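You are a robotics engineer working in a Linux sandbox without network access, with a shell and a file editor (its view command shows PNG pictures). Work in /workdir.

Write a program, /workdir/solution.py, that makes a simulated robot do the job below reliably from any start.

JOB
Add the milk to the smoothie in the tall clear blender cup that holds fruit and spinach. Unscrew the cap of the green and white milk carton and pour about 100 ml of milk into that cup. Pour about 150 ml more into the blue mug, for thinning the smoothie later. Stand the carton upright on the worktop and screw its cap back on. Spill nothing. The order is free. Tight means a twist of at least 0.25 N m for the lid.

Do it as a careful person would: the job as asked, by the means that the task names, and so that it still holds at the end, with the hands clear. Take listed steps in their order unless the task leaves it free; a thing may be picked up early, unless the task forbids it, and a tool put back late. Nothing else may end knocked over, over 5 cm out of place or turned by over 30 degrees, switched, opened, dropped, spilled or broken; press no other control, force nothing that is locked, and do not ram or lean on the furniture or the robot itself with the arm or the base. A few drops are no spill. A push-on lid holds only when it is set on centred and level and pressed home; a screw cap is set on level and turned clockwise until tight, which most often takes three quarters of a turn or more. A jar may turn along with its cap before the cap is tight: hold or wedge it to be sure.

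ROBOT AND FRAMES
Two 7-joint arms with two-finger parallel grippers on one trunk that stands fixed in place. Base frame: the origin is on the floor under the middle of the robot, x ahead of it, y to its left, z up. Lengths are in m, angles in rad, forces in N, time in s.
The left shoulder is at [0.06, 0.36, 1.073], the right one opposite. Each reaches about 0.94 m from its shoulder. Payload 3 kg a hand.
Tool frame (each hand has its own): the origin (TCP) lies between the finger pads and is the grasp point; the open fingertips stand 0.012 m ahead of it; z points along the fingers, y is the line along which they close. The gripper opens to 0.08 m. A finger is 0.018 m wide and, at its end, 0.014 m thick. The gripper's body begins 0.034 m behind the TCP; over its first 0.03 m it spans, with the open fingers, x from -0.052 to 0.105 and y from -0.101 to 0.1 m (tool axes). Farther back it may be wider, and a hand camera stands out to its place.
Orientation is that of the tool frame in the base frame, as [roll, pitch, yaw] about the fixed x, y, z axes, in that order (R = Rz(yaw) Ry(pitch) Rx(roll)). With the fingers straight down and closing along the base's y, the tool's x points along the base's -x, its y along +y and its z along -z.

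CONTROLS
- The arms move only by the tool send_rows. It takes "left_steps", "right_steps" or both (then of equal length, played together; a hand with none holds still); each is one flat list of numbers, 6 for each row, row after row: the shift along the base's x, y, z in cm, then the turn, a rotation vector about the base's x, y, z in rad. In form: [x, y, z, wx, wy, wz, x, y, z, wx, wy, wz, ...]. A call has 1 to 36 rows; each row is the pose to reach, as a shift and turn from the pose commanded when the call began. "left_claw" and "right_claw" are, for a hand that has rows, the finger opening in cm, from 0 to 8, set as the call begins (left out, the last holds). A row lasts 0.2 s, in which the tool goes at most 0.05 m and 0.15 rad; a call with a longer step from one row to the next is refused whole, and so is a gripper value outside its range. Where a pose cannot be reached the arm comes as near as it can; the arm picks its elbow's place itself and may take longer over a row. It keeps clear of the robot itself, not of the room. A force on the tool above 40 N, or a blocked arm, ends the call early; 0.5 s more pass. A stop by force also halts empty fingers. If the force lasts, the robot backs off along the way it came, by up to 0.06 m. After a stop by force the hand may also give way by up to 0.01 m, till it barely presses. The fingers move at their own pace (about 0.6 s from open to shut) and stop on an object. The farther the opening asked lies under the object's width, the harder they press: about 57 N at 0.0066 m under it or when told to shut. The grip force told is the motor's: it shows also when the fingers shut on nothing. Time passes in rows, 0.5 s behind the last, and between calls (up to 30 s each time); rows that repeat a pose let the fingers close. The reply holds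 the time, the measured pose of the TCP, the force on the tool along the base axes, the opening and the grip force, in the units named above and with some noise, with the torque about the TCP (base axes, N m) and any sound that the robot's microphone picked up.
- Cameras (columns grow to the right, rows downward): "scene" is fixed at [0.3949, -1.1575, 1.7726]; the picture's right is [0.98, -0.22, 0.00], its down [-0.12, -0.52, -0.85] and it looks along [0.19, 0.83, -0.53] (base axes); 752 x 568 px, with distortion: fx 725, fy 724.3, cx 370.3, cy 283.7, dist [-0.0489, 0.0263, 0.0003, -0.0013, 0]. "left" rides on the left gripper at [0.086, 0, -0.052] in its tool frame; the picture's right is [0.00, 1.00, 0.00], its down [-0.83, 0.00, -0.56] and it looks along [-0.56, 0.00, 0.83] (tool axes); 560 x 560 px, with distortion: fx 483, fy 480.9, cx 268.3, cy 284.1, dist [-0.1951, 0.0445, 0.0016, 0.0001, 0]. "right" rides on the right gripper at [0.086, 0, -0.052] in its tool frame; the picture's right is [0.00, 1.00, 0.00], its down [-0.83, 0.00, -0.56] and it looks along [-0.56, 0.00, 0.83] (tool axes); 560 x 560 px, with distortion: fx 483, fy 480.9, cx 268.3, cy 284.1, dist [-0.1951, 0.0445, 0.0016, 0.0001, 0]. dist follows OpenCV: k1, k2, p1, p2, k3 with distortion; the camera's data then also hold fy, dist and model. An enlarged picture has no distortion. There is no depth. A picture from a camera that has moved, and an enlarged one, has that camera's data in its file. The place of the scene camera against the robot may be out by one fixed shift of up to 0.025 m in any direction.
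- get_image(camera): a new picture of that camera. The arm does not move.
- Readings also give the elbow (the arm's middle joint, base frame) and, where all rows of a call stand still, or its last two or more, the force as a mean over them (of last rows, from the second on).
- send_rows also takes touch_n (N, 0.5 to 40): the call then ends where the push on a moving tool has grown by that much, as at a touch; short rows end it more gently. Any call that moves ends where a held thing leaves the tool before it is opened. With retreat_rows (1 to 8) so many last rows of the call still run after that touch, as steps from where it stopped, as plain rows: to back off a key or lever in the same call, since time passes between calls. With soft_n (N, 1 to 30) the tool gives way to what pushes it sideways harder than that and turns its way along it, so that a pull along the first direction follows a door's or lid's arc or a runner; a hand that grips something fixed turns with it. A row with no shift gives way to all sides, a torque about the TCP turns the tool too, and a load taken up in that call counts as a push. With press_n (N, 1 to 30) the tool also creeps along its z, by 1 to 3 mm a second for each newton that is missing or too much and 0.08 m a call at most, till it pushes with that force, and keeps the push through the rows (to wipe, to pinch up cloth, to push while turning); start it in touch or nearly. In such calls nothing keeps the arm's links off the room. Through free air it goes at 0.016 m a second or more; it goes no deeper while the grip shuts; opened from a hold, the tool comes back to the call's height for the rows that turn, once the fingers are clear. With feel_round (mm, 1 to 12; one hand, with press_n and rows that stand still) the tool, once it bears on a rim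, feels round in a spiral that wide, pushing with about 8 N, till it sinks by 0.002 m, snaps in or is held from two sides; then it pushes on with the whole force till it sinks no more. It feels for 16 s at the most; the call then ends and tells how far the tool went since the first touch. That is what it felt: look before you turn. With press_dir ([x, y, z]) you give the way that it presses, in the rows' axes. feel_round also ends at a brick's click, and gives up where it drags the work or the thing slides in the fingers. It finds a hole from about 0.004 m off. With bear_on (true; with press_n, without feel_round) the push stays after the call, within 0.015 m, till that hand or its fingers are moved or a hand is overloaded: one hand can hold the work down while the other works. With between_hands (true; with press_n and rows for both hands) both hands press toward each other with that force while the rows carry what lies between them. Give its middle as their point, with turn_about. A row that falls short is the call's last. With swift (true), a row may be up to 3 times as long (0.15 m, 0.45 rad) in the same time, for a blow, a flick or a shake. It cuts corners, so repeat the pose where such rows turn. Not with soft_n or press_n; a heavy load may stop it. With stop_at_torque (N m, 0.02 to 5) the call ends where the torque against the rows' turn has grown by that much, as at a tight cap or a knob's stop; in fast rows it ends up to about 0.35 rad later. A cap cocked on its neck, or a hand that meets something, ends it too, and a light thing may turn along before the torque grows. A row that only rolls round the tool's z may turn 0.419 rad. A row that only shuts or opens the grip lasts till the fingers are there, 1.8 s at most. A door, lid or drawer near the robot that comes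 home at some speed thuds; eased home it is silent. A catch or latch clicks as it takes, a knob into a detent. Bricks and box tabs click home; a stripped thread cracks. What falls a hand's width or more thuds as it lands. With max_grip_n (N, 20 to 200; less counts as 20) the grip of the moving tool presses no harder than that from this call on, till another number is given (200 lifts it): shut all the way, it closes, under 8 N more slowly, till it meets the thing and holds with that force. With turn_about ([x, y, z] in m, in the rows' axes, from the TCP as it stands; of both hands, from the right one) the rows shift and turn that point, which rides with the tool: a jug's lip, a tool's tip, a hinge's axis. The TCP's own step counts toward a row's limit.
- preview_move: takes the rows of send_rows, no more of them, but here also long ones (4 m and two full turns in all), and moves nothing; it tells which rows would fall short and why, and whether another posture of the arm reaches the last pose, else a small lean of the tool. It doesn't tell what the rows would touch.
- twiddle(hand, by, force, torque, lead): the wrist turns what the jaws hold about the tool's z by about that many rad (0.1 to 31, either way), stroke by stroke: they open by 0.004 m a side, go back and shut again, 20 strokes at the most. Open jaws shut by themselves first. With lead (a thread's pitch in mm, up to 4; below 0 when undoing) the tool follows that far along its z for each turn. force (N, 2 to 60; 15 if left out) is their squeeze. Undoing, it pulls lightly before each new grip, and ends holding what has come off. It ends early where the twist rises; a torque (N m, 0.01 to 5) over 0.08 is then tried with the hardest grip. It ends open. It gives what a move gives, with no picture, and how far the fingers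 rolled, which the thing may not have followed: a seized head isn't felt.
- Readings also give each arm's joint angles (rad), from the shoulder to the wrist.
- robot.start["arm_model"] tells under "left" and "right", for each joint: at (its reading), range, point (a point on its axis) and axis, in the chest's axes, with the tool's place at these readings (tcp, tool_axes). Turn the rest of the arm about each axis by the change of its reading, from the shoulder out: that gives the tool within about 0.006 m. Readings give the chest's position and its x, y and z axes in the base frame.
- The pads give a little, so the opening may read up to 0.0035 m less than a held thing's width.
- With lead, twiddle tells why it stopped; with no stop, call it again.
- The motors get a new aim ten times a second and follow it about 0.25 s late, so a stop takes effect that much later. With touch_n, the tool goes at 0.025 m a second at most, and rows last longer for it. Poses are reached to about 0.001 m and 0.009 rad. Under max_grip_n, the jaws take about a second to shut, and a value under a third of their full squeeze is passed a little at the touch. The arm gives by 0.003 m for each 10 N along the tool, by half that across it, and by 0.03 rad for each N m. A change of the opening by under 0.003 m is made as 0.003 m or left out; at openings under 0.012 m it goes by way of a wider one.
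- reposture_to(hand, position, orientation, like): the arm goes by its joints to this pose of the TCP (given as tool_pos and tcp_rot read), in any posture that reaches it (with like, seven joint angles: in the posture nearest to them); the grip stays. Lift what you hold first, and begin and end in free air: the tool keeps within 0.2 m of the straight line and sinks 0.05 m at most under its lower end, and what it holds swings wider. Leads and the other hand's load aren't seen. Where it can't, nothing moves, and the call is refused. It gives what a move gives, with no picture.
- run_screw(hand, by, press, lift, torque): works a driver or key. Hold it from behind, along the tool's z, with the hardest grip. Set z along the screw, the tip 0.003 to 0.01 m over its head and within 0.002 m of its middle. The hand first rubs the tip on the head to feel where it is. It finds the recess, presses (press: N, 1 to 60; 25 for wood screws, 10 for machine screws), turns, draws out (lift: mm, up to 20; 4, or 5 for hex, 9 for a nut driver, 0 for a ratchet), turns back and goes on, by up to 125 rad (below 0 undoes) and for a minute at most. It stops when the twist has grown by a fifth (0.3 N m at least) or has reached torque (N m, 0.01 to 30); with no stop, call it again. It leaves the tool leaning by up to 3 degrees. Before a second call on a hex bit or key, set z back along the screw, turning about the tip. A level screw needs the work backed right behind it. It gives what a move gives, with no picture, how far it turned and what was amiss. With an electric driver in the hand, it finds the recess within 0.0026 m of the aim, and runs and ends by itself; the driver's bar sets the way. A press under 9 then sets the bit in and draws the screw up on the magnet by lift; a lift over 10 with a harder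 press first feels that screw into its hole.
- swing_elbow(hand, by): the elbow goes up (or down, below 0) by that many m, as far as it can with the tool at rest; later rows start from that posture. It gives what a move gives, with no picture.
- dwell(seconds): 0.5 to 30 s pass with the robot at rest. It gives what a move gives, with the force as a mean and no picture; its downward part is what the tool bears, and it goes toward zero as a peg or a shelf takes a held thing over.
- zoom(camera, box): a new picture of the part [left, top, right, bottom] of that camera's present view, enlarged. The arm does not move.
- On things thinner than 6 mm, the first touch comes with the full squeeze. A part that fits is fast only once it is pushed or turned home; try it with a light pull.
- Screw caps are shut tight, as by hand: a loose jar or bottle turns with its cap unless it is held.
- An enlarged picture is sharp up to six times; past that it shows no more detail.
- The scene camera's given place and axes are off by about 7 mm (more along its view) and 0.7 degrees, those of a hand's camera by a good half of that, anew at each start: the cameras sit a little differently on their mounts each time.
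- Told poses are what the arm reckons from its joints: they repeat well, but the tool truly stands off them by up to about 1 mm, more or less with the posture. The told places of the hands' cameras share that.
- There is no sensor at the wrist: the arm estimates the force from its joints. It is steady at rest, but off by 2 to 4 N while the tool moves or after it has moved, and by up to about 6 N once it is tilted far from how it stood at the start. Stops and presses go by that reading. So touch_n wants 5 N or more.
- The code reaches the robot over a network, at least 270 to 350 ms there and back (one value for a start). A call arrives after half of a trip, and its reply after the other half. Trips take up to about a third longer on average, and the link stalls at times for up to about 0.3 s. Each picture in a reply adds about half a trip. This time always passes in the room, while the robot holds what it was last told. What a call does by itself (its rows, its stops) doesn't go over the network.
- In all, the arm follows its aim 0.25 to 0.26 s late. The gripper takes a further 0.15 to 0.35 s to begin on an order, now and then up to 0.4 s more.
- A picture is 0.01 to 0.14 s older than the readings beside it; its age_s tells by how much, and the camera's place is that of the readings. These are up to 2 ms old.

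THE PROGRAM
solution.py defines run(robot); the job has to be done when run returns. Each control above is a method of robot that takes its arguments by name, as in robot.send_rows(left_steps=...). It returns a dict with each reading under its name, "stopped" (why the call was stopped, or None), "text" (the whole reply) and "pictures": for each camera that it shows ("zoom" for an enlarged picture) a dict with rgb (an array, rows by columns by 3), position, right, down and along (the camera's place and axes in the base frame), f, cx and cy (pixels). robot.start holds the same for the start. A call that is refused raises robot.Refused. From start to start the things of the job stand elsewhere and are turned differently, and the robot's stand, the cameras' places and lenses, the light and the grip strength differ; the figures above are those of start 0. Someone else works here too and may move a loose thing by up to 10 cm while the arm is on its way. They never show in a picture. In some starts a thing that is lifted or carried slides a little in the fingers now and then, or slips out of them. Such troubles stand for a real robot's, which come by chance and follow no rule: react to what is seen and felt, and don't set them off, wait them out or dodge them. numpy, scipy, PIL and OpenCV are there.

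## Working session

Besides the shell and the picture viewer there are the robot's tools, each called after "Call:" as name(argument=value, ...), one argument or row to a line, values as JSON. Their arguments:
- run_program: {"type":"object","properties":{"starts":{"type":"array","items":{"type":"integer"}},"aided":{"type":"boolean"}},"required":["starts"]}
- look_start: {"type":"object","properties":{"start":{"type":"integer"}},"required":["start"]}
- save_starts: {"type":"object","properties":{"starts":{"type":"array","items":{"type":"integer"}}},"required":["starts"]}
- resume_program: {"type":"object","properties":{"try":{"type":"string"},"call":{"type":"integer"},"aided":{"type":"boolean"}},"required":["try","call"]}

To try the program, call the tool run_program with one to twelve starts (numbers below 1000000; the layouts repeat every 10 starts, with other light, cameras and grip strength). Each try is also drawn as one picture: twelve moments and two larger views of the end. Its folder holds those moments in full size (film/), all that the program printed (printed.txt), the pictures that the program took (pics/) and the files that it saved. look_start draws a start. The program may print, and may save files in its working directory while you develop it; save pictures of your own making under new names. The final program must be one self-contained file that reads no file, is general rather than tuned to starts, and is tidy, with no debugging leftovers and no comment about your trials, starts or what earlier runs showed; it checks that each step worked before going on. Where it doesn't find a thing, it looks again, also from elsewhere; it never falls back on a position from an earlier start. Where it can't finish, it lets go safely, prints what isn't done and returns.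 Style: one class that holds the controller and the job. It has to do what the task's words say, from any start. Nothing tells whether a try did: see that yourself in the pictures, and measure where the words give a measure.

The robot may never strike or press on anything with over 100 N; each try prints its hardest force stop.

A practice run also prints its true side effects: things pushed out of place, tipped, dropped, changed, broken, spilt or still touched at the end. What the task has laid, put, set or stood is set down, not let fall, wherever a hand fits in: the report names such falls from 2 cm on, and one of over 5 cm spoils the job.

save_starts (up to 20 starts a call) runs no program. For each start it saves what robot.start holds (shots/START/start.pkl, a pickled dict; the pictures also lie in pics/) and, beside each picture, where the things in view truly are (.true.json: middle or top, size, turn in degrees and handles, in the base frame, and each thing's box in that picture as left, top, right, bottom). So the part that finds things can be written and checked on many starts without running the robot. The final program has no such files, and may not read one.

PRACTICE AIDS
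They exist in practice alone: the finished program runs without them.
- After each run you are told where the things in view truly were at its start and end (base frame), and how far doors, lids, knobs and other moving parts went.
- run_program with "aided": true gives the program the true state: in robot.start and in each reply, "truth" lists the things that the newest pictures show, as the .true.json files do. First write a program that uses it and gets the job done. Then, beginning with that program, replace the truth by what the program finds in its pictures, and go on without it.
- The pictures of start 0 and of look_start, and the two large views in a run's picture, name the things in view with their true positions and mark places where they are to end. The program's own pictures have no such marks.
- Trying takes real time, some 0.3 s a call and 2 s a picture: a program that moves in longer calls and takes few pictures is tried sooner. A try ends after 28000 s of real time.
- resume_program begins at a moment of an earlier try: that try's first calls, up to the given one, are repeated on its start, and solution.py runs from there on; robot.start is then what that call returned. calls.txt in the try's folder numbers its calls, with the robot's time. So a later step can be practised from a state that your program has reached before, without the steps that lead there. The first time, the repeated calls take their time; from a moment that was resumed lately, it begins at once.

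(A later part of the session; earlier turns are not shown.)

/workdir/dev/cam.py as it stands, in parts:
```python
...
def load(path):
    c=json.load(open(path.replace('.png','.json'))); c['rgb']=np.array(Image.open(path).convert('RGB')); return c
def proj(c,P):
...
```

Call:
run_program(
  starts=[20,21,23,24,26,28],
  aided=true,
)

```text
start 20: the program ran to its end; ended at 64 s after 32 calls; force stops 0; side effects: none; picture: runs/006_start20/film.png
truly, at the start (base frame, m): milk carton middle [0.634, -0.488, 1.016], turned -69.0 degrees; tall blender cup middle [0.856, -0.001, 0.969], turned -75.0 degrees; mug middle [0.602, 0.237, 0.947], turned 173.0 degrees; worktop top [0.86, -0.14, 0.9], turned -90.0 degrees; lid middle [0.634, -0.488, 1.131], turned -69.0 degrees
truly, at the end (base frame, m): milk carton middle [0.58, -0.001, 1.016], turned -90.0 degrees; tall blender cup middle [0.856, -0.001, 0.969], turned -75.0 degrees; mug middle [0.602, 0.237, 0.947], turned 173.0 degrees; worktop top [0.86, -0.14, 0.9], turned -90.0 degrees; lid middle [0.58, -0.001, 1.131], turned -90.0 degrees; honey bottle middle [0.868, -0.143, 0.966], turned 138.0 degrees; spinach leaf middle [0.844, 0.004, 1.0], turned -81.0 degrees; spinach leaf middle [0.859, -0.005, 1.008], turned 46.0 degrees; spinach leaf middle [0.874, -0.016, 1.005], turned -7.0 degrees; spinach leaf middle [0.855, 0.016, 0.995], turned 1.0 degrees; spinach leaf middle [0.856, 0.024, 1.0], turned 31.0 degrees; measuring cup middle [0.896, -0.164, 0.922], turned -72.0 degrees; honey cap middle [0.898, -0.101, 0.93], turned 138.0 degrees; spinach leaf middle [0.884, 0.007, 0.995], turned 117.0 degrees; honey lid middle [0.924, -0.077, 0.949], turned to 123.2 degrees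 (shut 0.0, open 165.0); spinach leaf middle [0.819, -0.4, 0.927], turned -127.0 degrees
truly, parts that move: pulse key slides from 0 (shut) to 4 (open) mm: -0 at the start, -0 to -0 on the way, -0 at the end; honey lid turns from 0 (shut) to 165 (open) degrees: 123.2 at the start, 123.2 to 123.2 on the way, 123.2 at the end; safety collar slides from 0 (shut) to 2 (open) mm: -0 at the start, -0 to -0 on the way, -0 at the end; speed dial turns from 0 (shut) to 110 (open) degrees: 0 at the start, 0 to 0 on the way, 0 at the end; drive coupling turns from 0 (shut) to 360 (open) degrees: -0 at the start, -0 to -0 on the way, -0 at the end
wall 18:48:13
down t 16.9 right [0.6341, -0.488, 1.1059] [3.136, 0.002, -1.204] F [-1.1, 0.9, 1.9] T [-0.14, -0.07, 0.04] w 0.08 0.1 q [-0.038, 0.103, -0.188, 1.85, 0.019, 1.196, -2.169]
grip t 18.8 right [0.6338, -0.488, 1.1059] [3.138, 0.0, -1.204] F [-1.2, 0.8, 2.1] T [-0.13, -0.05, 0.03] w 0.0659 48.9 q [-0.038, 0.101, -0.188, 1.852, 0.019, 1.194, -2.169]
up t 20.6 right [0.6338, -0.4877, 1.1219] [-3.14, -0.004, -1.204] F [0.2, 1.5, -4.6] T [-0.06, 0.02, -0.18] w 0.0659 48.7 q [-0.038, 0.089, -0.188, 1.826, 0.016, 1.223, -2.168]
carried t 27.4 right [0.5806, -0.0003, 1.122] [3.14, 0.007, -1.574] F [-0.3, -0.6, -5.0] T [0.1, -0.14, -0.05] w 0.0659 49.3 q [0.41, 0.236, 0.216, 1.634, -0.045, 1.274, -0.934]
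w [1.05, 0.55, -5.47]
w [0.42, 1.23, -4.39]
set t 32.9 right [0.5801, -0.0007, 1.1061] [-3.141, 0.002, -1.574] F [1.3, -0.1, 4.0] T [0.04, 0.27, 0.06] w 0.0659 48.8 q [0.41, 0.243, 0.218, 1.667, -0.054, 1.237, -0.929]
{'name': 'milk carton', 'centre': [0.58, -0.001, 1.016], 'size': [0.069, 0.069, 0.233], 'yaw': -90.0, 'tilt': 0, 'foot_top_z': [0.9, 1.133]}
w0 [0.16, 1.07, 0.99]
w0 [-0.06, 0.63, 1.88]
side t 47.1 right [0.58, -0.1401, 1.0593] [2.552, 1.566, -2.164] F [0.5, 4.3, 3.2] T [-0.18, -0.2, -0.05] w 0.08 0.0 q [0.126, 0.218, -0.101, 2.211, 1.604, 1.564, -2.426]
EXTRA send_rows 51.1 {'left hand out of reach, approached as far as the arm can': 'row 9 (row 9: the arm is stretched; short by 0.01 m and 0.017 rad)'}
cup t 51.1 left [0.7428, 0.06, 1.1944] [3.14, 0.07, 2.754] F [-0.3, 0.1, 0.1] T [0.07, 0.01, -0.22] w 0.08 0.1 q [0.41, 0.853, 0.017, 0.466, -0.017, 1.752, 0.03]
cap t 54.4 left [0.5799, -0.0007, 1.2157] [3.141, -0.005, -3.14] F [-1.2, 2.2, 1.6] T [-0.19, -0.05, 0.05] w 0.08 0.1 q [0.586, 0.25, 0.023, 1.368, -0.002, 1.527, 0.609]
cap t 63.4 left [0.5799, -0.0005, 1.1662] [-3.138, 0.002, -0.001] F [0.5, 1.3, 0.7] T [-0.18, 0.05, -0.06] w 0.08 0.1 q [0.34, 0.241, 0.307, 1.522, -0.075, 1.395, -2.491]
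wall 18:50:20 127.3046019077301

start 21: the program ran to its end; ended at 59 s after 32 calls; force stops 0; side effects: none; picture: runs/006_start21/film.png
truly, at the start (base frame, m): milk carton middle [0.691, -0.01, 1.016], turned -154.0 degrees; tall blender cup middle [0.856, 0.048, 0.969], turned -75.0 degrees; mug middle [0.67, 0.264, 0.947], turned 65.0 degrees; worktop top [0.86, -0.09, 0.9], turned -90.0 degrees; lid middle [0.691, -0.01, 1.131], turned -154.0 degrees
truly, at the end (base frame, m): milk carton middle [0.58, 0.0, 1.016], turned -179.0 degrees; tall blender cup middle [0.856, 0.048, 0.969], turned -75.0 degrees; mug middle [0.67, 0.264, 0.947], turned 65.0 degrees; worktop top [0.86, -0.09, 0.9], turned -90.0 degrees; lid middle [0.58, 0.0, 1.131], turned -179.0 degrees; honey bottle middle [0.868, -0.093, 0.966], turned 138.0 degrees; measuring cup middle [0.896, -0.114, 0.922], turned -72.0 degrees; spinach bowl middle [0.835, -0.37, 0.934], turned -90.0 degrees; honey lid middle [0.924, -0.027, 0.949], turned to 123.2 degrees (shut 0.0, open 165.0)
truly, parts that move: pulse key slides from 0 (shut) to 4 (open) mm: -0 at the start, -0 to -0 on the way, -0 at the end; speed dial turns from 0 (shut) to 110 (open) degrees: 0 at the start, 0 to 0 on the way, 0 at the end; safety collar slides from 0 (shut) to 2 (open) mm: -0 at the start, -0 to -0 on the way, -0 at the end; honey lid turns from 0 (shut) to 165 (open) degrees: 123.2 at the start, 123.2 to 123.2 on the way, 123.2 at the end
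42.8 q [0.367, 0.581, 0.211, 1.159, -0.119, 1.41, -1.461]
EXTRA send_rows 21.0 {'head pan, tilt': [0.257, 0.565]}
up t 21.0 right [0.6912, -0.0103, 1.1216] [-3.142, -0.002, -1.117] F [0.3, 0.0, -7.7] T [0.04, -0.16, 0.05] w 0.0661 43.2 q [0.37, 0.588, 0.213, 1.108, -0.12, 1.456, -1.464]
EXTRA send_rows 23.2 {'head pan, tilt': [0.257, 0.565]}
carried t 23.2 right [0.5801, 0.0003, 1.1218] [-3.14, -0.002, -1.576] F [0.5, 1.5, -7.1] T [-0.03, -0.1, 0.19] w 0.0661 43.2 q [0.469, 0.234, 0.155, 1.635, -0.04, 1.274, -0.934]
EXTRA send_rows 24.9 {'head pan, tilt': [0.257, 0.565]}
w [0.68, 0.4, -7.29]
EXTRA send_rows 26.5 {'head pan, tilt': [0.257, 0.565]}
w [0.1, -0.49, -7.83]
EXTRA send_rows 28.7 {'head pan, tilt': [0.257, 0.565]}
set t 28.7 right [0.5799, 0.0002, 1.1058] [-3.141, -0.002, -1.567] F [0.7, 1.5, 2.8] T [-0.12, 0.26, 0.01] w 0.0661 43.6 q [0.466, 0.243, 0.157, 1.665, -0.04, 1.239, -0.942]
EXTRA send_rows 31.0 {'head pan, tilt': [0.257, 0.565]}
EXTRA send_rows 32.8 {'head pan, tilt': [0.257, 0.565]}
{'name': 'milk carton', 'centre': [0.58, 0.0, 1.016], 'size': [0.069, 0.069, 0.233], 'yaw': -179.0, 'tilt': 0, 'foot_top_z': [0.9, 1.133]}
EXTRA send_rows 35.0 {'head pan, tilt': [0.257, 0.565]}
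w0 [-0.62, 0.16, 0.31]
EXTRA send_rows 36.6 {'head pan, tilt': [0.257, 0.565]}
w0 [0.0, 1.06, 1.38]
EXTRA send_rows 39.0 {'head pan, tilt': [0.257, 0.565]}
EXTRA send_rows 43.1 {'head pan, tilt': [0.257, 0.565]}
side t 43.1 right [0.5812, -0.1405, 1.0604] [2.817, 1.567, -1.899] F [-1.5, -2.1, 1.8] T [-0.16, -0.17, -0.61] w 0.0799 0.1 q [0.175, 0.22, -0.155, 2.208, 1.611, 1.576, -2.424]
EXTRA send_rows 46.2 {'left hand out of reach, approached as far as the arm can': 'row 8 (row 8: the arm is stretched; short by 0.01 m and 0.017 rad)', 'head pan, tilt': [0.257, 0.565]}
cup t 46.2 left [0.7565, 0.0917, 1.1936] [3.142, 0.073, 2.777] F [0.5, -0.6, -0.4] T [0.07, -0.01, 0.03] w 0.0799 0.1 q [0.321, 0.834, 0.145, 0.504, -0.112, 1.733, 0.026]
EXTRA send_rows 49.0 {'head pan, tilt': [0.257, 0.565]}
cap t 49.0 left [0.5803, 0.0008, 1.2159] [3.138, 0.005, -3.14] F [0.0, -0.1, -0.4] T [0.03, 0.03, 0.11] w 0.0799 0.0 q [0.545, 0.243, 0.073, 1.379, -0.023, 1.518, 0.618]
EXTRA send_rows 53.5 {'head pan, tilt': [0.257, 0.565]}
EXTRA send_rows 58.0 {'head pan, tilt': [0.257, 0.565]}
cap t 58.0 left [0.5797, -0.0005, 1.1663] [-3.14, 0.003, 0.0] F [0.3, -0.6, -1.5] T [0.08, -0.12, 0.1] w 0.0799 0.0 q [0.297, 0.244, 0.356, 1.522, -0.086, 1.396, -2.482]
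wall 18:50:11 119.4206714630127

start 23: the program ran to its end; ended at 57 s after 32 calls; force stops 0; side effects: none; picture: runs/006_start23/film.png
truly, at the start (base frame, m): milk carton middle [0.679, -0.092, 1.016], turned 26.0 degrees; tall blender cup middle [0.806, -0.001, 0.969], turned -75.0 degrees; mug middle [0.59, 0.08, 0.947], turned 75.0 degrees; worktop top [0.81, -0.14, 0.9], turned -90.0 degrees; lid middle [0.679, -0.092, 1.131], turned 26.0 degrees; honey bottle middle [0.818, -0.143, 0.966], turned 138.0 degrees; spinach leaf middle [0.769, -0.4, 0.927], turned -127.0 degrees; spinach leaf middle [0.759, -0.42, 0.931], turned -75.0 degrees; spinach leaf middle [0.803, -0.395, 0.93], turned 160.0 degrees; spinach leaf middle [0.759, -0.414, 0.918], turned -97.0 degrees; spinach bowl middle [0.785, -0.42, 0.934], turned -90.0 degrees; spinach leaf middle [0.763, -0.439, 0.922], turned -39.0 degrees; spinach leaf middle [0.809, -0.02, 1.006], turned -41.0 degrees; spinach leaf middle [0.799, -0.434, 0.935], turned 79.0 degrees; spinach leaf middle [0.781, -0.448, 0.928], turned 30.0 degrees; spinach leaf middle [0.809, -0.005, 1.008], turned 46.0 degrees
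truly, at the end (base frame, m): milk carton middle [0.58, -0.062, 1.016], turned 0.0 degrees; tall blender cup middle [0.806, -0.001, 0.969], turned -75.0 degrees; mug middle [0.59, 0.08, 0.947], turned 75.0 degrees; worktop top [0.81, -0.14, 0.9], turned -90.0 degrees; lid middle [0.58, -0.062, 1.131], turned 0.0 degrees; honey bottle middle [0.818, -0.143, 0.966], turned 138.0 degrees; spinach leaf middle [0.806, 0.023, 1.0], turned 31.0 degrees; measuring cup middle [0.846, -0.164, 0.922], turned -72.0 degrees; honey cap middle [0.848, -0.101, 0.93], turned 138.0 degrees; spinach bowl middle [0.785, -0.42, 0.934], turned -90.0 degrees; honey lid middle [0.874, -0.077, 0.949], turned to 123.2 degrees (shut 0.0, open 165.0); pulse key middle [0.905, -0.053, 1.037], slid to -0.0 (shut 0.0, open 0.004); speed dial middle [0.918, -0.1, 1.036], turned to 0.0 degrees (shut 0.0, open 110.0); safety collar middle [0.961, -0.058, 1.076], slid to -0.0 (shut 0.0, open 0.002); drive coupling middle [0.961, -0.058, 1.048], turned to -0.0 degrees (shut 0.0, open 360.0); blender base middle [0.961, -0.058, 0.988], turned -70.0 degrees
truly, parts that move: pulse key slides from 0 (shut) to 4 (open) mm: -0 at the start, -0 to -0 on the way, -0 at the end; speed dial turns from 0 (shut) to 110 (open) degrees: 0 at the start, 0 to 0 on the way, 0 at the end; safety collar slides from 0 (shut) to 2 (open) mm: -0 at the start, -0 to -0 on the way, -0 at the end; drive coupling turns from 0 (shut) to 360 (open) degrees: -0 at the start, -0 to -0 on the way, -0 at the end; honey lid turns from 0 (shut) to 165 (open) degrees: 123.2 at the start, 123.2 to 123.2 on the way, 123.2 at the end
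wall 18:48:09
down t 17.2 right [0.6793, -0.0917, 1.1059] [-3.138, 0.001, -1.112] F [0.2, 1.5, 1.4] T [-0.24, -0.04, -0.13] w 0.0799 0.1 q [0.063, 0.41, 0.431, 1.457, -0.171, 1.307, -1.524]
grip t 19.2 right [0.6793, -0.0915, 1.1061] [-3.14, 0.001, -1.112] F [0.2, 1.4, 0.7] T [-0.23, -0.09, -0.09] w 0.0659 46.0 q [0.065, 0.412, 0.431, 1.456, -0.173, 1.311, -1.524]
up t 20.8 right [0.6792, -0.0922, 1.1217] [3.141, 0.003, -1.119] F [0.9, 1.2, -6.7] T [-0.28, 0.13, 0.06] w 0.0659 46.2 q [0.068, 0.41, 0.431, 1.417, -0.169, 1.353, -1.518]
carried t 23.1 right [0.5794, -0.0606, 1.1222] [3.142, -0.005, -1.573] F [-0.3, 1.6, -6.8] T [-0.13, 0.04, 0.01] w 0.0659 46.2 q [0.113, 0.14, 0.436, 1.773, -0.068, 1.244, -1.0]
w [-0.29, 0.85, -7.3]
w [-0.43, 0.66, -5.78]
set t 28.6 right [0.5801, -0.0603, 1.1064] [3.142, -0.005, -1.573] F [0.1, -0.5, 3.6] T [-0.59, 0.34, 0.08] w 0.0659 46.2 q [0.115, 0.15, 0.435, 1.801, -0.072, 1.208, -0.998]
{'name': 'milk carton', 'centre': [0.58, -0.062, 1.016], 'size': [0.069, 0.069, 0.233], 'yaw': 0.0, 'tilt': 0, 'foot_top_z': [0.9, 1.133]}
w0 [0.52, 0.56, -0.29]
w0 [-0.14, 0.74, 0.69]
side t 42.4 right [0.581, -0.2, 1.0601] [-2.69, 1.564, -1.122] F [-2.1, 0.9, 1.6] T [-0.36, -0.06, -0.31] w 0.0799 0.0 q [-0.134, 0.223, 0.035, 2.201, 1.489, 1.623, -2.429]
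cup t 45.0 left [0.7164, 0.0435, 1.1936] [3.14, 0.07, 2.697] F [0.9, 0.6, -0.3] T [-0.26, 0.22, -0.21] w 0.0799 0.0 q [0.335, 0.62, 0.208, 0.887, -0.126, 1.576, 0.051]
cap t 47.5 left [0.5791, -0.0601, 1.2162] [-3.14, 0.002, 3.14] F [0.8, 0.2, -0.3] T [0.06, 0.19, -0.07] w 0.0799 0.1 q [0.524, 0.4, 0.218, 1.159, -0.086, 1.59, 0.723]
cap t 56.5 left [0.5805, -0.0605, 1.1668] [-3.141, -0.002, -0.002] F [0.2, -0.7, 0.4] T [-0.09, 0.07, -0.11] w 0.0799 0.0 q [0.223, 0.419, 0.602, 1.325, -0.234, 1.466, -2.335]
wall 18:50:14 125.01903247833252

start 24: the program ran to its end; ended at 55 s after 32 calls; force stops 0; side effects: none; picture: runs/006_start24/film.png
truly, at the start (base frame, m): milk carton middle [0.64, -0.408, 1.016], turned -39.0 degrees; tall blender cup middle [0.906, 0.048, 0.969], turned -75.0 degrees; mug middle [0.685, -0.02, 0.947], turned 5.0 degrees; worktop top [0.91, -0.09, 0.9], turned -90.0 degrees; lid middle [0.64, -0.408, 1.131], turned -39.0 degrees
truly, at the end (base frame, m): milk carton middle [0.613, -0.16, 1.016], turned 0.0 degrees; tall blender cup middle [0.906, 0.048, 0.969], turned -75.0 degrees; mug middle [0.685, -0.02, 0.947], turned 5.0 degrees; worktop top [0.91, -0.09, 0.9], turned -90.0 degrees; lid middle [0.613, -0.16, 1.131], turned 0.0 degrees; spinach leaf middle [0.859, -0.37, 0.931], turned -75.0 degrees; spinach leaf middle [0.869, -0.35, 0.927], turned -127.0 degrees; spinach leaf middle [0.859, -0.364, 0.918], turned -97.0 degrees; spinach leaf middle [0.863, -0.39, 0.922], turned -39.0 degrees; spinach bowl middle [0.885, -0.37, 0.934], turned -90.0 degrees; spinach leaf middle [0.903, -0.345, 0.93], turned 160.0 degrees; spinach leaf middle [0.881, -0.398, 0.928], turned 30.0 degrees;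 spinach leaf middle [0.899, -0.384, 0.935], turned 79.0 degrees; spinach leaf middle [0.9, -0.363, 0.915], turned 132.0 degrees; spinach leaf middle [0.895, -0.389, 0.921], turned 53.0 degrees; spinach leaf middle [0.906, -0.376, 0.925], turned 108.0 degrees
wall 18:48:11
down t 16.8 right [0.6403, -0.4082, 1.1054] [-3.138, 0.002, -2.253] F [0.7, -0.1, 3.7] T [-0.09, -0.04, 0.08] w 0.08 0.1 q [-0.213, 0.08, 0.134, 1.881, -0.012, 1.178, -0.963]
grip t 18.7 right [0.6404, -0.4082, 1.1056] [-3.136, 0.002, -2.253] F [-0.7, -0.2, 2.5] T [-0.07, -0.2, 0.04] w 0.0661 44.9 q [-0.213, 0.079, 0.134, 1.881, -0.012, 1.176, -0.962]
up t 20.5 right [0.6405, -0.4086, 1.1217] [3.138, -0.004, -2.253] F [0.0, 0.0, -9.1] T [-0.01, -0.1, -0.01] w 0.0661 44.3 q [-0.211, 0.077, 0.133, 1.841, -0.012, 1.229, -0.963]
carried t 24.3 right [0.6154, -0.16, 1.122] [3.137, 0.004, -1.573] F [-0.2, -1.2, -6.7] T [0.03, -0.24, -0.02] w 0.0661 44.7 q [0.017, 0.105, 0.342, 1.81, -0.031, 1.236, -1.201]
w [-0.25, -0.02, -7.62]
w [-0.56, 0.38, -5.96]
set t 29.7 right [0.6139, -0.1594, 1.1058] [3.142, 0.002, -1.564] F [-2.6, -0.3, 3.6] T [0.02, 0.05, 0.17] w 0.0661 45.2 q [0.019, 0.108, 0.342, 1.85, -0.037, 1.19, -1.204]
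{'name': 'milk carton', 'centre': [0.613, -0.16, 1.016], 'size': [0.069, 0.069, 0.233], 'yaw': 0.0, 'tilt': 0, 'foot_top_z': [0.9, 1.133]}
w0 [-0.49, -0.3, -0.93]
w0 [-0.26, -0.52, 1.91]
side t 44.6 right [0.6149, -0.2988, 1.0596] [-3.081, 1.569, -1.506] F [2.2, -3.5, -1.1] T [0.01, -0.17, 0.39] w 0.08 0.0 q [-0.36, 0.36, 0.08, 2.007, 1.342, 1.747, -2.382]
EXTRA send_rows 47.0 {'left hand out of reach, approached as far as the arm can': 'row 4 (row 4: the arm is stretched; short by 0.018 m and 0.035 rad)'}
cup t 47.0 left [0.7192, 0.0326, 1.197] [-3.14, 0.038, 2.958] F [0.9, 0.8, -0.5] T [0.04, 0.21, -0.06] w 0.08 0.1 q [0.482, 0.827, -0.052, 0.496, 0.03, 1.782, 0.271]
EXTRA send_rows 48.7 {'left hand out of reach, approached as far as the arm can': 'row 2 (row 2: the arm is stretched; short by 0.011 m and 0.017 rad)'}
cap t 48.7 left [0.6975, -0.004, 1.1998] [-3.14, 0.037, 2.999] F [1.7, 1.0, -0.2] T [0.19, 0.47, -0.03] w 0.08 0.1 q [0.536, 0.862, -0.044, 0.424, 0.023, 1.82, 0.368]
EXTRA send_rows 50.6 {'left hand out of reach, approached as far as the arm can': 'row 3 (row 3: the arm is stretched; short by 0.012 m and 0.087 rad)'}
EXTRA send_rows 54.9 {'left hand out of reach, approached as far as the arm can': 'row 15 (row 15: the arm is stretched; short by 0.008 m and 0.122 rad)'}
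cap t 54.9 left [0.649, -0.088, 1.182] [3.124, 0.019, 1.426] F [0.5, 0.4, -0.1] T [0.14, 0.33, -0.17] w 0.08 0.1 q [0.63, 0.829, 0.052, 0.532, -0.031, 1.756, -1.056]
wall 18:50:10 118.96351385116577

start 26: the program ran to its end; ended at 61 s after 32 calls; force stops 0; side effects: none; picture: runs/006_start26/film.png
truly, at the start (base frame, m): milk carton middle [0.522, -0.236, 1.016], turned -101.0 degrees; tall blender cup middle [0.856, 0.098, 0.969], turned -75.0 degrees; mug middle [0.611, 0.283, 0.947], turned 27.0 degrees; worktop top [0.86, -0.04, 0.9], turned -90.0 degrees; lid middle [0.522, -0.236, 1.131], turned -101.0 degrees; spinach leaf middle [0.859, 0.095, 1.008], turned 46.0 degrees; spinach leaf middle [0.859, 0.079, 1.006], turned -41.0 degrees; spinach leaf middle [0.874, 0.084, 1.005], turned -7.0 degrees; spinach leaf middle [0.879, 0.096, 1.005], turned 87.0 degrees; spinach leaf middle [0.884, 0.106, 0.995], turned 117.0 degrees
truly, at the end (base frame, m): milk carton middle [0.58, -0.001, 1.016], turned -90.0 degrees; tall blender cup middle [0.856, 0.098, 0.969], turned -75.0 degrees; mug middle [0.611, 0.283, 0.947], turned 27.0 degrees; lid middle [0.58, -0.001, 1.131], turned -90.0 degrees; honey bottle middle [0.868, -0.043, 0.966], turned 138.0 degrees; spinach bowl middle [0.835, -0.32, 0.934], turned -90.0 degrees; measuring cup middle [0.896, -0.064, 0.922], turned -72.0 degrees
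truly, parts that move: honey lid turns from 0 (shut) to 165 (open) degrees: 123.2 at the start, 123.2 to 123.2 on the way, 123.2 at the end; pulse key slides from 0 (shut) to 4 (open) mm: -0 at the start, -0 to -0 on the way, -0 at the end; speed dial turns from 0 (shut) to 110 (open) degrees: 0 at the start, 0 to 0 on the way, 0 at the end; safety collar slides from 0 (shut) to 2 (open) mm: -0 at the start, -0 to -0 on the way, -0 at the end; kitchen scale tare button slides from 0 (shut) to 2 (open) mm: -0 at the start, -0 to -0 on the way, -0 at the end

grip t 18.5 right [0.5224, -0.2362, 1.1062] [-3.14, 0.0, -1.759] F [1.0, 0.0, 1.1] T [0.08, 0.16, 0.11] w 0.066 44.8 q [0.244, -0.234, 0.016, 2.238, 0.003, 1.134, -1.124]
EXTRA send_rows 20.2 {'head pan, tilt': [-0.028, 0.761]}
up t 20.2 right [0.5214, -0.2357, 1.1218] [-3.14, 0.0, -1.759] F [1.0, -0.7, -8.2] T [0.03, 0.17, -0.13] w 0.066 44.8 q [0.244, -0.246, 0.017, 2.21, 0.003, 1.176, -1.122]
EXTRA send_rows 24.0 {'head pan, tilt': [-0.028, 0.761]}
carried t 24.0 right [0.5804, 0.0003, 1.122] [3.136, -0.002, -1.574] F [1.9, -0.6, -6.9] T [-0.02, 0.08, -0.03] w 0.066 45.2 q [0.422, 0.243, 0.206, 1.625, -0.051, 1.286, -0.93]
EXTRA send_rows 25.6 {'head pan, tilt': [-0.028, 0.761]}
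w [0.93, -0.49, -8.26]
EXTRA send_rows 27.3 {'head pan, tilt': [-0.028, 0.761]}
w [0.51, -0.47, -7.14]
EXTRA send_rows 29.5 {'head pan, tilt': [-0.028, 0.761]}
set t 29.5 right [0.5799, -0.0004, 1.1061] [-3.138, 0.0, -1.574] F [0.9, -1.1, 3.8] T [-0.04, 0.15, 0.11] w 0.066 45.2 q [0.421, 0.241, 0.206, 1.669, -0.054, 1.236, -0.929]
EXTRA send_rows 31.6 {'head pan, tilt': [-0.028, 0.761]}
EXTRA send_rows 33.5 {'head pan, tilt': [-0.028, 0.761]}
{'name': 'milk carton', 'centre': [0.58, -0.001, 1.016], 'size': [0.069, 0.069, 0.233], 'yaw': -90.0, 'tilt': 0, 'foot_top_z': [0.9, 1.133]}
EXTRA send_rows 35.6 {'head pan, tilt': [-0.028, 0.761]}
w0 [1.55, -0.78, -0.04]
EXTRA send_rows 37.3 {'head pan, tilt': [-0.028, 0.761]}
w0 [1.59, -0.72, 1.37]
EXTRA send_rows 39.7 {'head pan, tilt': [-0.028, 0.761]}
EXTRA send_rows 43.8 {'head pan, tilt': [-0.028, 0.761]}
side t 43.8 right [0.5801, -0.1403, 1.0591] [-2.716, 1.562, -1.141] F [2.1, -2.2, -2.1] T [0.21, -0.01, 0.11] w 0.0801 0.0 q [0.131, 0.222, -0.108, 2.206, 1.597, 1.569, -2.429]
EXTRA send_rows 47.7 {'head pan, tilt': [-0.028, 0.761]}
cup t 47.7 left [0.761, 0.1293, 1.1944] [3.14, 0.075, 2.826] F [-0.2, 1.0, -0.1] T [-0.21, 0.13, 0.1] w 0.0801 0.2 q [0.274, 0.686, 0.093, 0.764, -0.063, 1.618, 0.023]
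EXTRA send_rows 51.2 {'head pan, tilt': [-0.028, 0.761]}
cap t 51.2 left [0.5792, 0.0001, 1.2168] [-3.14, 0.002, 3.137] F [1.4, 0.5, 0.4] T [-0.08, 0.43, 0.16] w 0.0801 0.1 q [0.478, 0.244, 0.154, 1.377, -0.037, 1.52, 0.623]
EXTRA send_rows 55.7 {'head pan, tilt': [-0.028, 0.761]}
EXTRA send_rows 60.3 {'head pan, tilt': [-0.028, 0.761]}
cap t 60.3 left [0.5801, -0.0001, 1.1659] [-3.142, 0.0, -0.004] F [0.8, 0.1, 0.8] T [-0.07, 0.32, 0.09] w 0.0801 0.0 q [0.232, 0.248, 0.431, 1.525, -0.105, 1.389, -2.473]
wall 18:50:41 110.83351731300354

start 28: the program ran to its end; ended at 64 s after 32 calls; force stops 0; side effects: none; picture: runs/006_start28/film.png
truly, at the start (base frame, m): milk carton middle [0.739, -0.186, 1.016], turned 37.0 degrees; tall blender cup middle [0.856, 0.049, 0.969], turned -75.0 degrees; mug middle [0.539, 0.308, 0.947], turned -58.0 degrees; worktop top [0.86, -0.09, 0.9], turned -90.0 degrees; lid middle [0.739, -0.186, 1.131], turned 37.0 degrees; spinach leaf middle [0.856, 0.074, 1.0], turned 31.0 degrees; spinach leaf middle [0.844, 0.054, 1.0], turned -81.0 degrees; spinach leaf middle [0.855, 0.066, 0.995], turned 1.0 degrees; spinach leaf middle [0.859, 0.045, 1.008], turned 46.0 degrees; spinach leaf middle [0.843, 0.047, 0.987], turned 86.0 degrees; spinach leaf middle [0.859, 0.03, 1.006], turned -41.0 degrees
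truly, at the end (base frame, m): milk carton middle [0.58, -0.001, 1.016], turned 0.0 degrees; tall blender cup middle [0.856, 0.049, 0.969], turned -75.0 degrees; mug middle [0.539, 0.308, 0.947], turned -58.0 degrees; lid middle [0.58, -0.001, 1.131], turned 0.0 degrees; honey bottle middle [0.868, -0.093, 0.966], turned 138.0 degrees; spinach leaf middle [0.844, 0.054, 1.0], turned -81.0 degrees; spinach leaf middle [0.843, 0.047, 0.987], turned 86.0 degrees; spinach leaf middle [0.859, 0.045, 1.008], turned 46.0 degrees; spinach leaf middle [0.859, 0.03, 1.006], turned -41.0 degrees; spinach leaf middle [0.855, 0.066, 0.995], turned 1.0 degrees; spinach leaf middle [0.865, 0.04, 0.996], turned -179.0 degrees; spinach leaf middle [0.856, 0.074, 1.0], turned 31.0 degrees; spinach leaf middle [0.874, 0.034, 1.005], turned -7.0 degrees; spinach leaf middle [0.871, 0.053, 0.994], turned -117.0 degrees; measuring cup middle [0.896, -0.114, 0.922], turned -72.0 degrees; spinach leaf middle [0.819, -0.35, 0.927], turned -127.0 degrees
truly, parts that move: speed dial turns from 0 (shut) to 110 (open) degrees: 0 at the start, 0 to 0 on the way, 0 at the end; pulse key slides from 0 (shut) to 4 (open) mm: -0 at the start, -0 to -0 on the way, -0 at the end; safety collar slides from 0 (shut) to 2 (open) mm: -0 at the start, -0 to -0 on the way, -0 at the end
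wall 18:48:49
down t 18.2 right [0.7389, -0.1854, 1.1051] [-3.142, 0.001, -0.921] F [-1.3, -0.5, 0.7] T [0.06, -0.16, 0.11] w 0.0801 0.1 q [0.07, 0.496, 0.246, 1.302, -0.117, 1.36, -1.908]
grip t 20.2 right [0.7391, -0.1852, 1.1054] [-3.142, 0.001, -0.921] F [-1.0, -0.2, 0.6] T [0.03, -0.2, 0.11] w 0.0648 49.3 q [0.07, 0.497, 0.246, 1.299, -0.119, 1.361, -1.908]
up t 22.1 right [0.739, -0.186, 1.1213] [-3.142, 0.001, -0.921] F [-0.3, 0.0, -8.0] T [0.03, -0.07, -0.12] w 0.0648 50.2 q [0.072, 0.496, 0.248, 1.258, -0.117, 1.401, -1.909]
carried t 26.1 right [0.5799, -0.0004, 1.1223] [-3.138, 0.003, -1.576] F [-1.3, -1.2, -7.8] T [0.28, -0.19, -0.04] w 0.0648 49.9 q [0.33, 0.237, 0.309, 1.639, -0.075, 1.272, -0.911]
w [-0.77, -2.13, -8.8]
w [-1.12, -0.81, -6.35]
set t 31.6 right [0.5793, -0.0003, 1.1052] [3.142, 0.002, -1.569] F [-1.8, -1.0, 1.8] T [0.06, 0.06, 0.01] w 0.0648 50.0 q [0.328, 0.246, 0.311, 1.67, -0.077, 1.237, -0.918]
{'name': 'milk carton', 'centre': [0.58, -0.001, 1.016], 'size': [0.069, 0.069, 0.233], 'yaw': 0.0, 'tilt': 0, 'foot_top_z': [0.9, 1.133]}
w0 [-1.54, -0.95, -1.43]
w0 [-0.75, -0.95, -0.02]
side t 46.1 right [0.5806, -0.1394, 1.0601] [-1.787, 1.568, -0.216] F [0.8, -3.6, -3.3] T [0.2, -0.4, 0.07] w 0.0798 0.0 q [0.051, 0.22, -0.023, 2.21, 1.595, 1.555, -2.433]
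EXTRA send_rows 50.6 {'left hand out of reach, approached as far as the arm can': 'row 12 (row 12: the arm is stretched; short by 0.007 m and 0.0 rad)'}
cup t 50.6 left [0.7568, 0.0901, 1.1948] [3.142, 0.077, 2.775] F [1.1, 0.4, 0.6] T [0.01, 0.11, -0.02] w 0.0801 0.0 q [0.344, 0.883, 0.098, 0.412, -0.079, 1.77, 0.017]
cap t 54.2 left [0.58, -0.0008, 1.2148] [3.14, 0.002, 3.14] F [0.3, 1.9, 1.0] T [-0.13, 0.02, -0.08] w 0.0801 0.0 q [0.51, 0.246, 0.117, 1.379, -0.031, 1.517, 0.623]
cap t 63.4 left [0.5799, 0.0, 1.1664] [3.136, 0.002, 0.0] F [0.6, 1.9, 1.6] T [-0.14, 0.06, -0.03] w 0.0801 0.0 q [0.26, 0.243, 0.396, 1.527, -0.089, 1.389, -2.48]
wall 18:50:49 119.58076238632202
```

```bash
cd /workdir; for d in $(ls -d runs/* | tail -6); do echo $d; grep -E "^(wall|w |w0|MOVED|STOP|EXTRA|Trace|.*Error)" $d/printed.txt | cut -c1-150 | tr '\n' ';'; echo; done; cat $d/printed.txt | cut -c1-200
```

```text
runs/006_start20
wall 18:48:13;w [1.05, 0.55, -5.47];w [0.42, 1.23, -4.39];w0 [0.16, 1.07, 0.99];w0 [-0.06, 0.63, 1.88];EXTRA send_rows 51.1 {'left hand out of reach, approached as far as the arm can': 'row 9 (row 9: the arm is stretched; short by 0.01 m and 0.017 rad)';wall 18:50:20 127.3046019077301;
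runs/006_start21
wall 18:48:11;EXTRA send_rows 2.1 {'head pan, tilt': [0.257, 0.565]};EXTRA send_rows 7.0 {'right hand out of reach, approached as far as the arm can': 'row 14 (row 14: the arm is stretched; short by 0.007 m and 0.0 rad);EXTRA send_rows 9.5 {'right hand out of reach, approached as far as the arm can': 'row 5 (row 5: the arm is stretched; short by 0.003 m and 0.052 rad);EXTRA send_rows 13.3 {'head pan, tilt': [0.257, 0.565]};EXTRA send_rows 17.3 {'head pan, tilt': [0.257, 0.565]};EXTRA send_rows 19.1 {'head pan, tilt': [0.257, 0.565]};EXTRA send_rows 21.0 {'head pan, tilt': [0.257, 0.565]};EXTRA send_rows 23.2 {'head pan, tilt': [0.257, 0.565]};EXTRA send_rows 24.9 {'head pan, tilt': [0.257, 0.565]};w [0.68, 0.4, -7.29];EXTRA send_rows 26.5 {'head pan, tilt': [0.257, 0.565]};w [0.1, -0.49, -7.83];EXTRA send_rows 28.7 {'head pan, tilt': [0.257, 0.565]};EXTRA send_rows 31.0 {'head pan, tilt': [0.257, 0.565]};EXTRA send_rows 32.8 {'head pan, tilt': [0.257, 0.565]};EXTRA send_rows 35.0 {'head pan, tilt': [0.257, 0.565]};w0 [-0.62, 0.16, 0.31];EXTRA send_rows 36.6 {'head pan, tilt': [0.257, 0.565]};w0 [0.0, 1.06, 1.38];EXTRA send_rows 39.0 {'head pan, tilt': [0.257, 0.565]};EXTRA send_rows 43.1 {'head pan, tilt': [0.257, 0.565]};EXTRA send_rows 46.2 {'left hand out of reach, approached as far as the arm can': 'row 8 (row 8: the arm is stretched; short by 0.01 m and 0.017 rad)';EXTRA send_rows 49.0 {'head pan, tilt': [0.257, 0.565]};EXTRA send_rows 53.5 {'head pan, tilt': [0.257, 0.565]};EXTRA send_rows 58.0 {'head pan, tilt': [0.257, 0.565]};wall 18:50:11 119.4206714630127;
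runs/006_start23
wall 18:48:09;w [-0.29, 0.85, -7.3];w [-0.43, 0.66, -5.78];w0 [0.52, 0.56, -0.29];w0 [-0.14, 0.74, 0.69];wall 18:50:14 125.01903247833252;
runs/006_start24
wall 18:48:11;w [-0.25, -0.02, -7.62];w [-0.56, 0.38, -5.96];w0 [-0.49, -0.3, -0.93];w0 [-0.26, -0.52, 1.91];EXTRA send_rows 47.0 {'left hand out of reach, approached as far as the arm can': 'row 4 (row 4: the arm is stretched; short by 0.018 m and 0.035 rad);EXTRA send_rows 48.7 {'left hand out of reach, approached as far as the arm can': 'row 2 (row 2: the arm is stretched; short by 0.011 m and 0.017 rad);EXTRA send_rows 50.6 {'left hand out of reach, approached as far as the arm can': 'row 3 (row 3: the arm is stretched; short by 0.012 m and 0.087 rad);EXTRA send_rows 54.9 {'left hand out of reach, approached as far as the arm can': 'row 15 (row 15: the arm is stretched; short by 0.008 m and 0.122 ra;wall 18:50:10 118.96351385116577;
runs/006_start26
wall 18:48:50;EXTRA send_rows 2.5 {'head pan, tilt': [-0.028, 0.761]};EXTRA send_rows 6.0 {'head pan, tilt': [-0.028, 0.761]};EXTRA send_rows 10.6 {'head pan, tilt': [-0.028, 0.761]};EXTRA send_rows 12.5 {'head pan, tilt': [-0.028, 0.761]};EXTRA send_rows 16.6 {'head pan, tilt': [-0.028, 0.761]};EXTRA send_rows 18.5 {'head pan, tilt': [-0.028, 0.761]};EXTRA send_rows 20.2 {'head pan, tilt': [-0.028, 0.761]};EXTRA send_rows 24.0 {'head pan, tilt': [-0.028, 0.761]};EXTRA send_rows 25.6 {'head pan, tilt': [-0.028, 0.761]};w [0.93, -0.49, -8.26];EXTRA send_rows 27.3 {'head pan, tilt': [-0.028, 0.761]};w [0.51, -0.47, -7.14];EXTRA send_rows 29.5 {'head pan, tilt': [-0.028, 0.761]};EXTRA send_rows 31.6 {'head pan, tilt': [-0.028, 0.761]};EXTRA send_rows 33.5 {'head pan, tilt': [-0.028, 0.761]};EXTRA send_rows 35.6 {'head pan, tilt': [-0.028, 0.761]};w0 [1.55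, -0.78, -0.04];EXTRA send_rows 37.3 {'head pan, tilt': [-0.028, 0.761]};w0 [1.59, -0.72, 1.37];EXTRA send_rows 39.7 {'head pan, tilt': [-0.028, 0.761]};EXTRA send_rows 43.8 {'head pan, tilt': [-0.028, 0.761]};EXTRA send_rows 47.7 {'head pan, tilt': [-0.028, 0.761]};EXTRA send_rows 51.2 {'head pan, tilt': [-0.028, 0.761]};EXTRA send_rows 55.7 {'head pan, tilt': [-0.028, 0.761]};EXTRA send_rows 60.3 {'head pan, tilt': [-0.028, 0.761]};wall 18:50:41 110.83351731300354;
runs/006_start28
wall 18:48:49;w [-0.77, -2.13, -8.8];w [-1.12, -0.81, -6.35];w0 [-1.54, -0.95, -1.43];w0 [-0.75, -0.95, -0.02];EXTRA send_rows 50.6 {'left hand out of reach, approached as far as the arm can': 'row 12 (row 12: the arm is stretched; short by 0.007 m and 0.0 rad);wall 18:50:49 119.58076238632202;
wall 18:48:49
down t 18.2 right [0.7389, -0.1854, 1.1051] [-3.142, 0.001, -0.921] F [-1.3, -0.5, 0.7] T [0.06, -0.16, 0.11] w 0.0801 0.1 q [0.07, 0.496, 0.246, 1.302, -0.117, 1.36, -1.908]
grip t 20.2 right [0.7391, -0.1852, 1.1054] [-3.142, 0.001, -0.921] F [-1.0, -0.2, 0.6] T [0.03, -0.2, 0.11] w 0.0648 49.3 q [0.07, 0.497, 0.246, 1.299, -0.119, 1.361, -1.908]
up t 22.1 right [0.739, -0.186, 1.1213] [-3.142, 0.001, -0.921] F [-0.3, 0.0, -8.0] T [0.03, -0.07, -0.12] w 0.0648 50.2 q [0.072, 0.496, 0.248, 1.258, -0.117, 1.401, -1.909]
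carried t 26.1 right [0.5799, -0.0004, 1.1223] [-3.138, 0.003, -1.576] F [-1.3, -1.2, -7.8] T [0.28, -0.19, -0.04] w 0.0648 49.9 q [0.33, 0.237, 0.309, 1.639, -0.075, 1.272, -0.911]
w [-0.77, -2.13, -8.8]
w [-1.12, -0.81, -6.35]
set t 31.6 right [0.5793, -0.0003, 1.1052] [3.142, 0.002, -1.569] F [-1.8, -1.0, 1.8] T [0.06, 0.06, 0.01] w 0.0648 50.0 q [0.328, 0.246, 0.311, 1.67, -0.077, 1.237, -0.918]
{'name': 'milk carton', 'centre': [0.58, -0.001, 1.016], 'size': [0.069, 0.069, 0.233], 'yaw': 0.0, 'tilt': 0, 'foot_top_z': [0.9, 1.133]}
w0 [-1.54, -0.95, -1.43]
w0 [-0.75, -0.95, -0.02]
side t 46.1 right [0.5806, -0.1394, 1.0601] [-1.787, 1.568, -0.216] F [0.8, -3.6, -3.3] T [0.2, -0.4, 0.07] w 0.0798 0.0 q [0.051, 0.22, -0.023, 2.21, 1.595, 1.555, -2.433]
EXTRA send_rows 50.6 {'left hand out of reach, approached as far as the arm can': 'row 12 (row 12: the arm is stretched; short by 0.007 m and 0.0 rad)'}
cup t 50.6 left [0.7568, 0.0901, 1.1948] [3.142, 0.077, 2.775] F [1.1, 0.4, 0.6] T [0.01, 0.11, -0.02] w 0.0801 0.0 q [0.344, 0.883, 0.098, 0.412, -0.079, 1.77, 0.017]
cap t 54.2 left [0.58, -0.0008, 1.2148] [3.14, 0.002, 3.14] F [0.3, 1.9, 1.0] T [-0.13, 0.02, -0.08] w 0.0801 0.0 q [0.51, 0.246, 0.117, 1.379, -0.031, 1.517, 0.623]
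cap t 63.4 left [0.5799, 0.0, 1.1664] [3.136, 0.002, 0.0] F [0.6, 1.9, 1.6] T [-0.14, 0.06, -0.03] w 0.0801 0.0 q [0.26, 0.243, 0.396, 1.527, -0.089, 1.389, -2.48]
wall 18:50:49 119.58076238632202
```

```bash
cd /workdir; python3 - <<'EOF'
import pickle, numpy as np
from PIL import Image
N=['survey_right','survey_left','top1','top2','mug0','cup0']
W=Image.new('RGB',(330*6,330*3))
for r,s in enumerate([20,23,28]):
    for j,n in enumerate(N):
        W.paste(Image.fromarray(pickle.load(open(f'runs/006_start{s}/{n}.pkl','rb'))['rgb']).resize((330,330),Image.LANCZOS),(330*j,330*r))
W.save('pics/a.png')
EOF
```

```text
(no output)
```

View /workdir/pics/a.png

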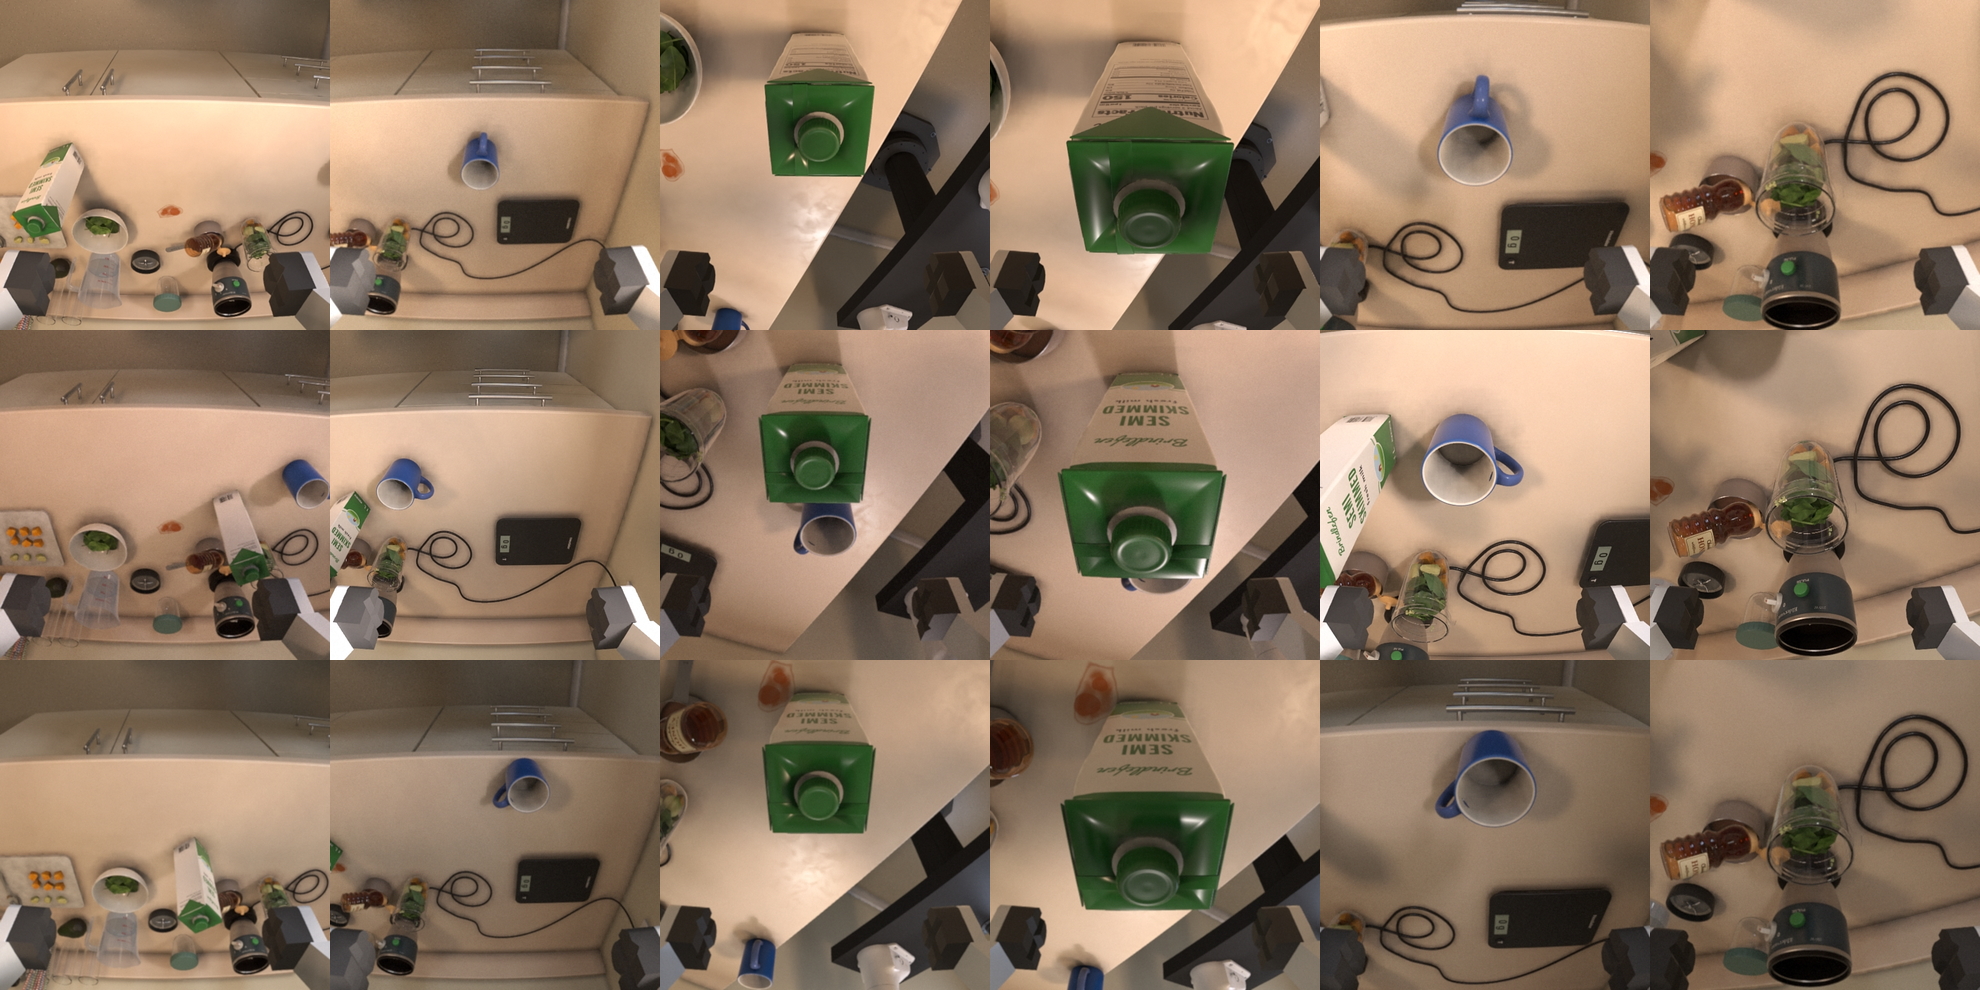

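```bash
cd /workdir/dev; cat > t4.py <<'EOF'
from cam import *
rows=[]
for s in (20,23):
  out=[]
  for n in('top1','top2','top3','cap0','cap1','cap2'):
    c=pickle.load(open(f'../runs/006_start{s}/{n}.pkl','rb')); t=[x for x in c['truth'] if x['name']=='milk carton'][0]
    a=np.radians(t['yaw']); u=np.arange(-0.048,0.048,0.0003); U,V=np.meshgrid(u,-u)
    P=np.stack([t['centre'][0]+U*np.cos(a)-V*np.sin(a),t['centre'][1]+U*np.sin(a)+V*np.cos(a),U*0+1.118],-1)
    uv=np.nan_to_num(proj(c,P),nan=-10).astype('f4'); o=cv2.remap(c['rgb'],uv[...,0],uv[...,1],cv2.INTER_LINEAR)
    k=int(0.0345/0.0003); cv2.rectangle(o,(160-k,160-k),(160+k,160+k),(255,0,0),1); out.append(o)
  rows.append(np.hstack(out))
Image.fromarray(np.vstack(rows)).save('../pics/a.png')
EOF
python3 t4.py
```

```text
(no output)
```

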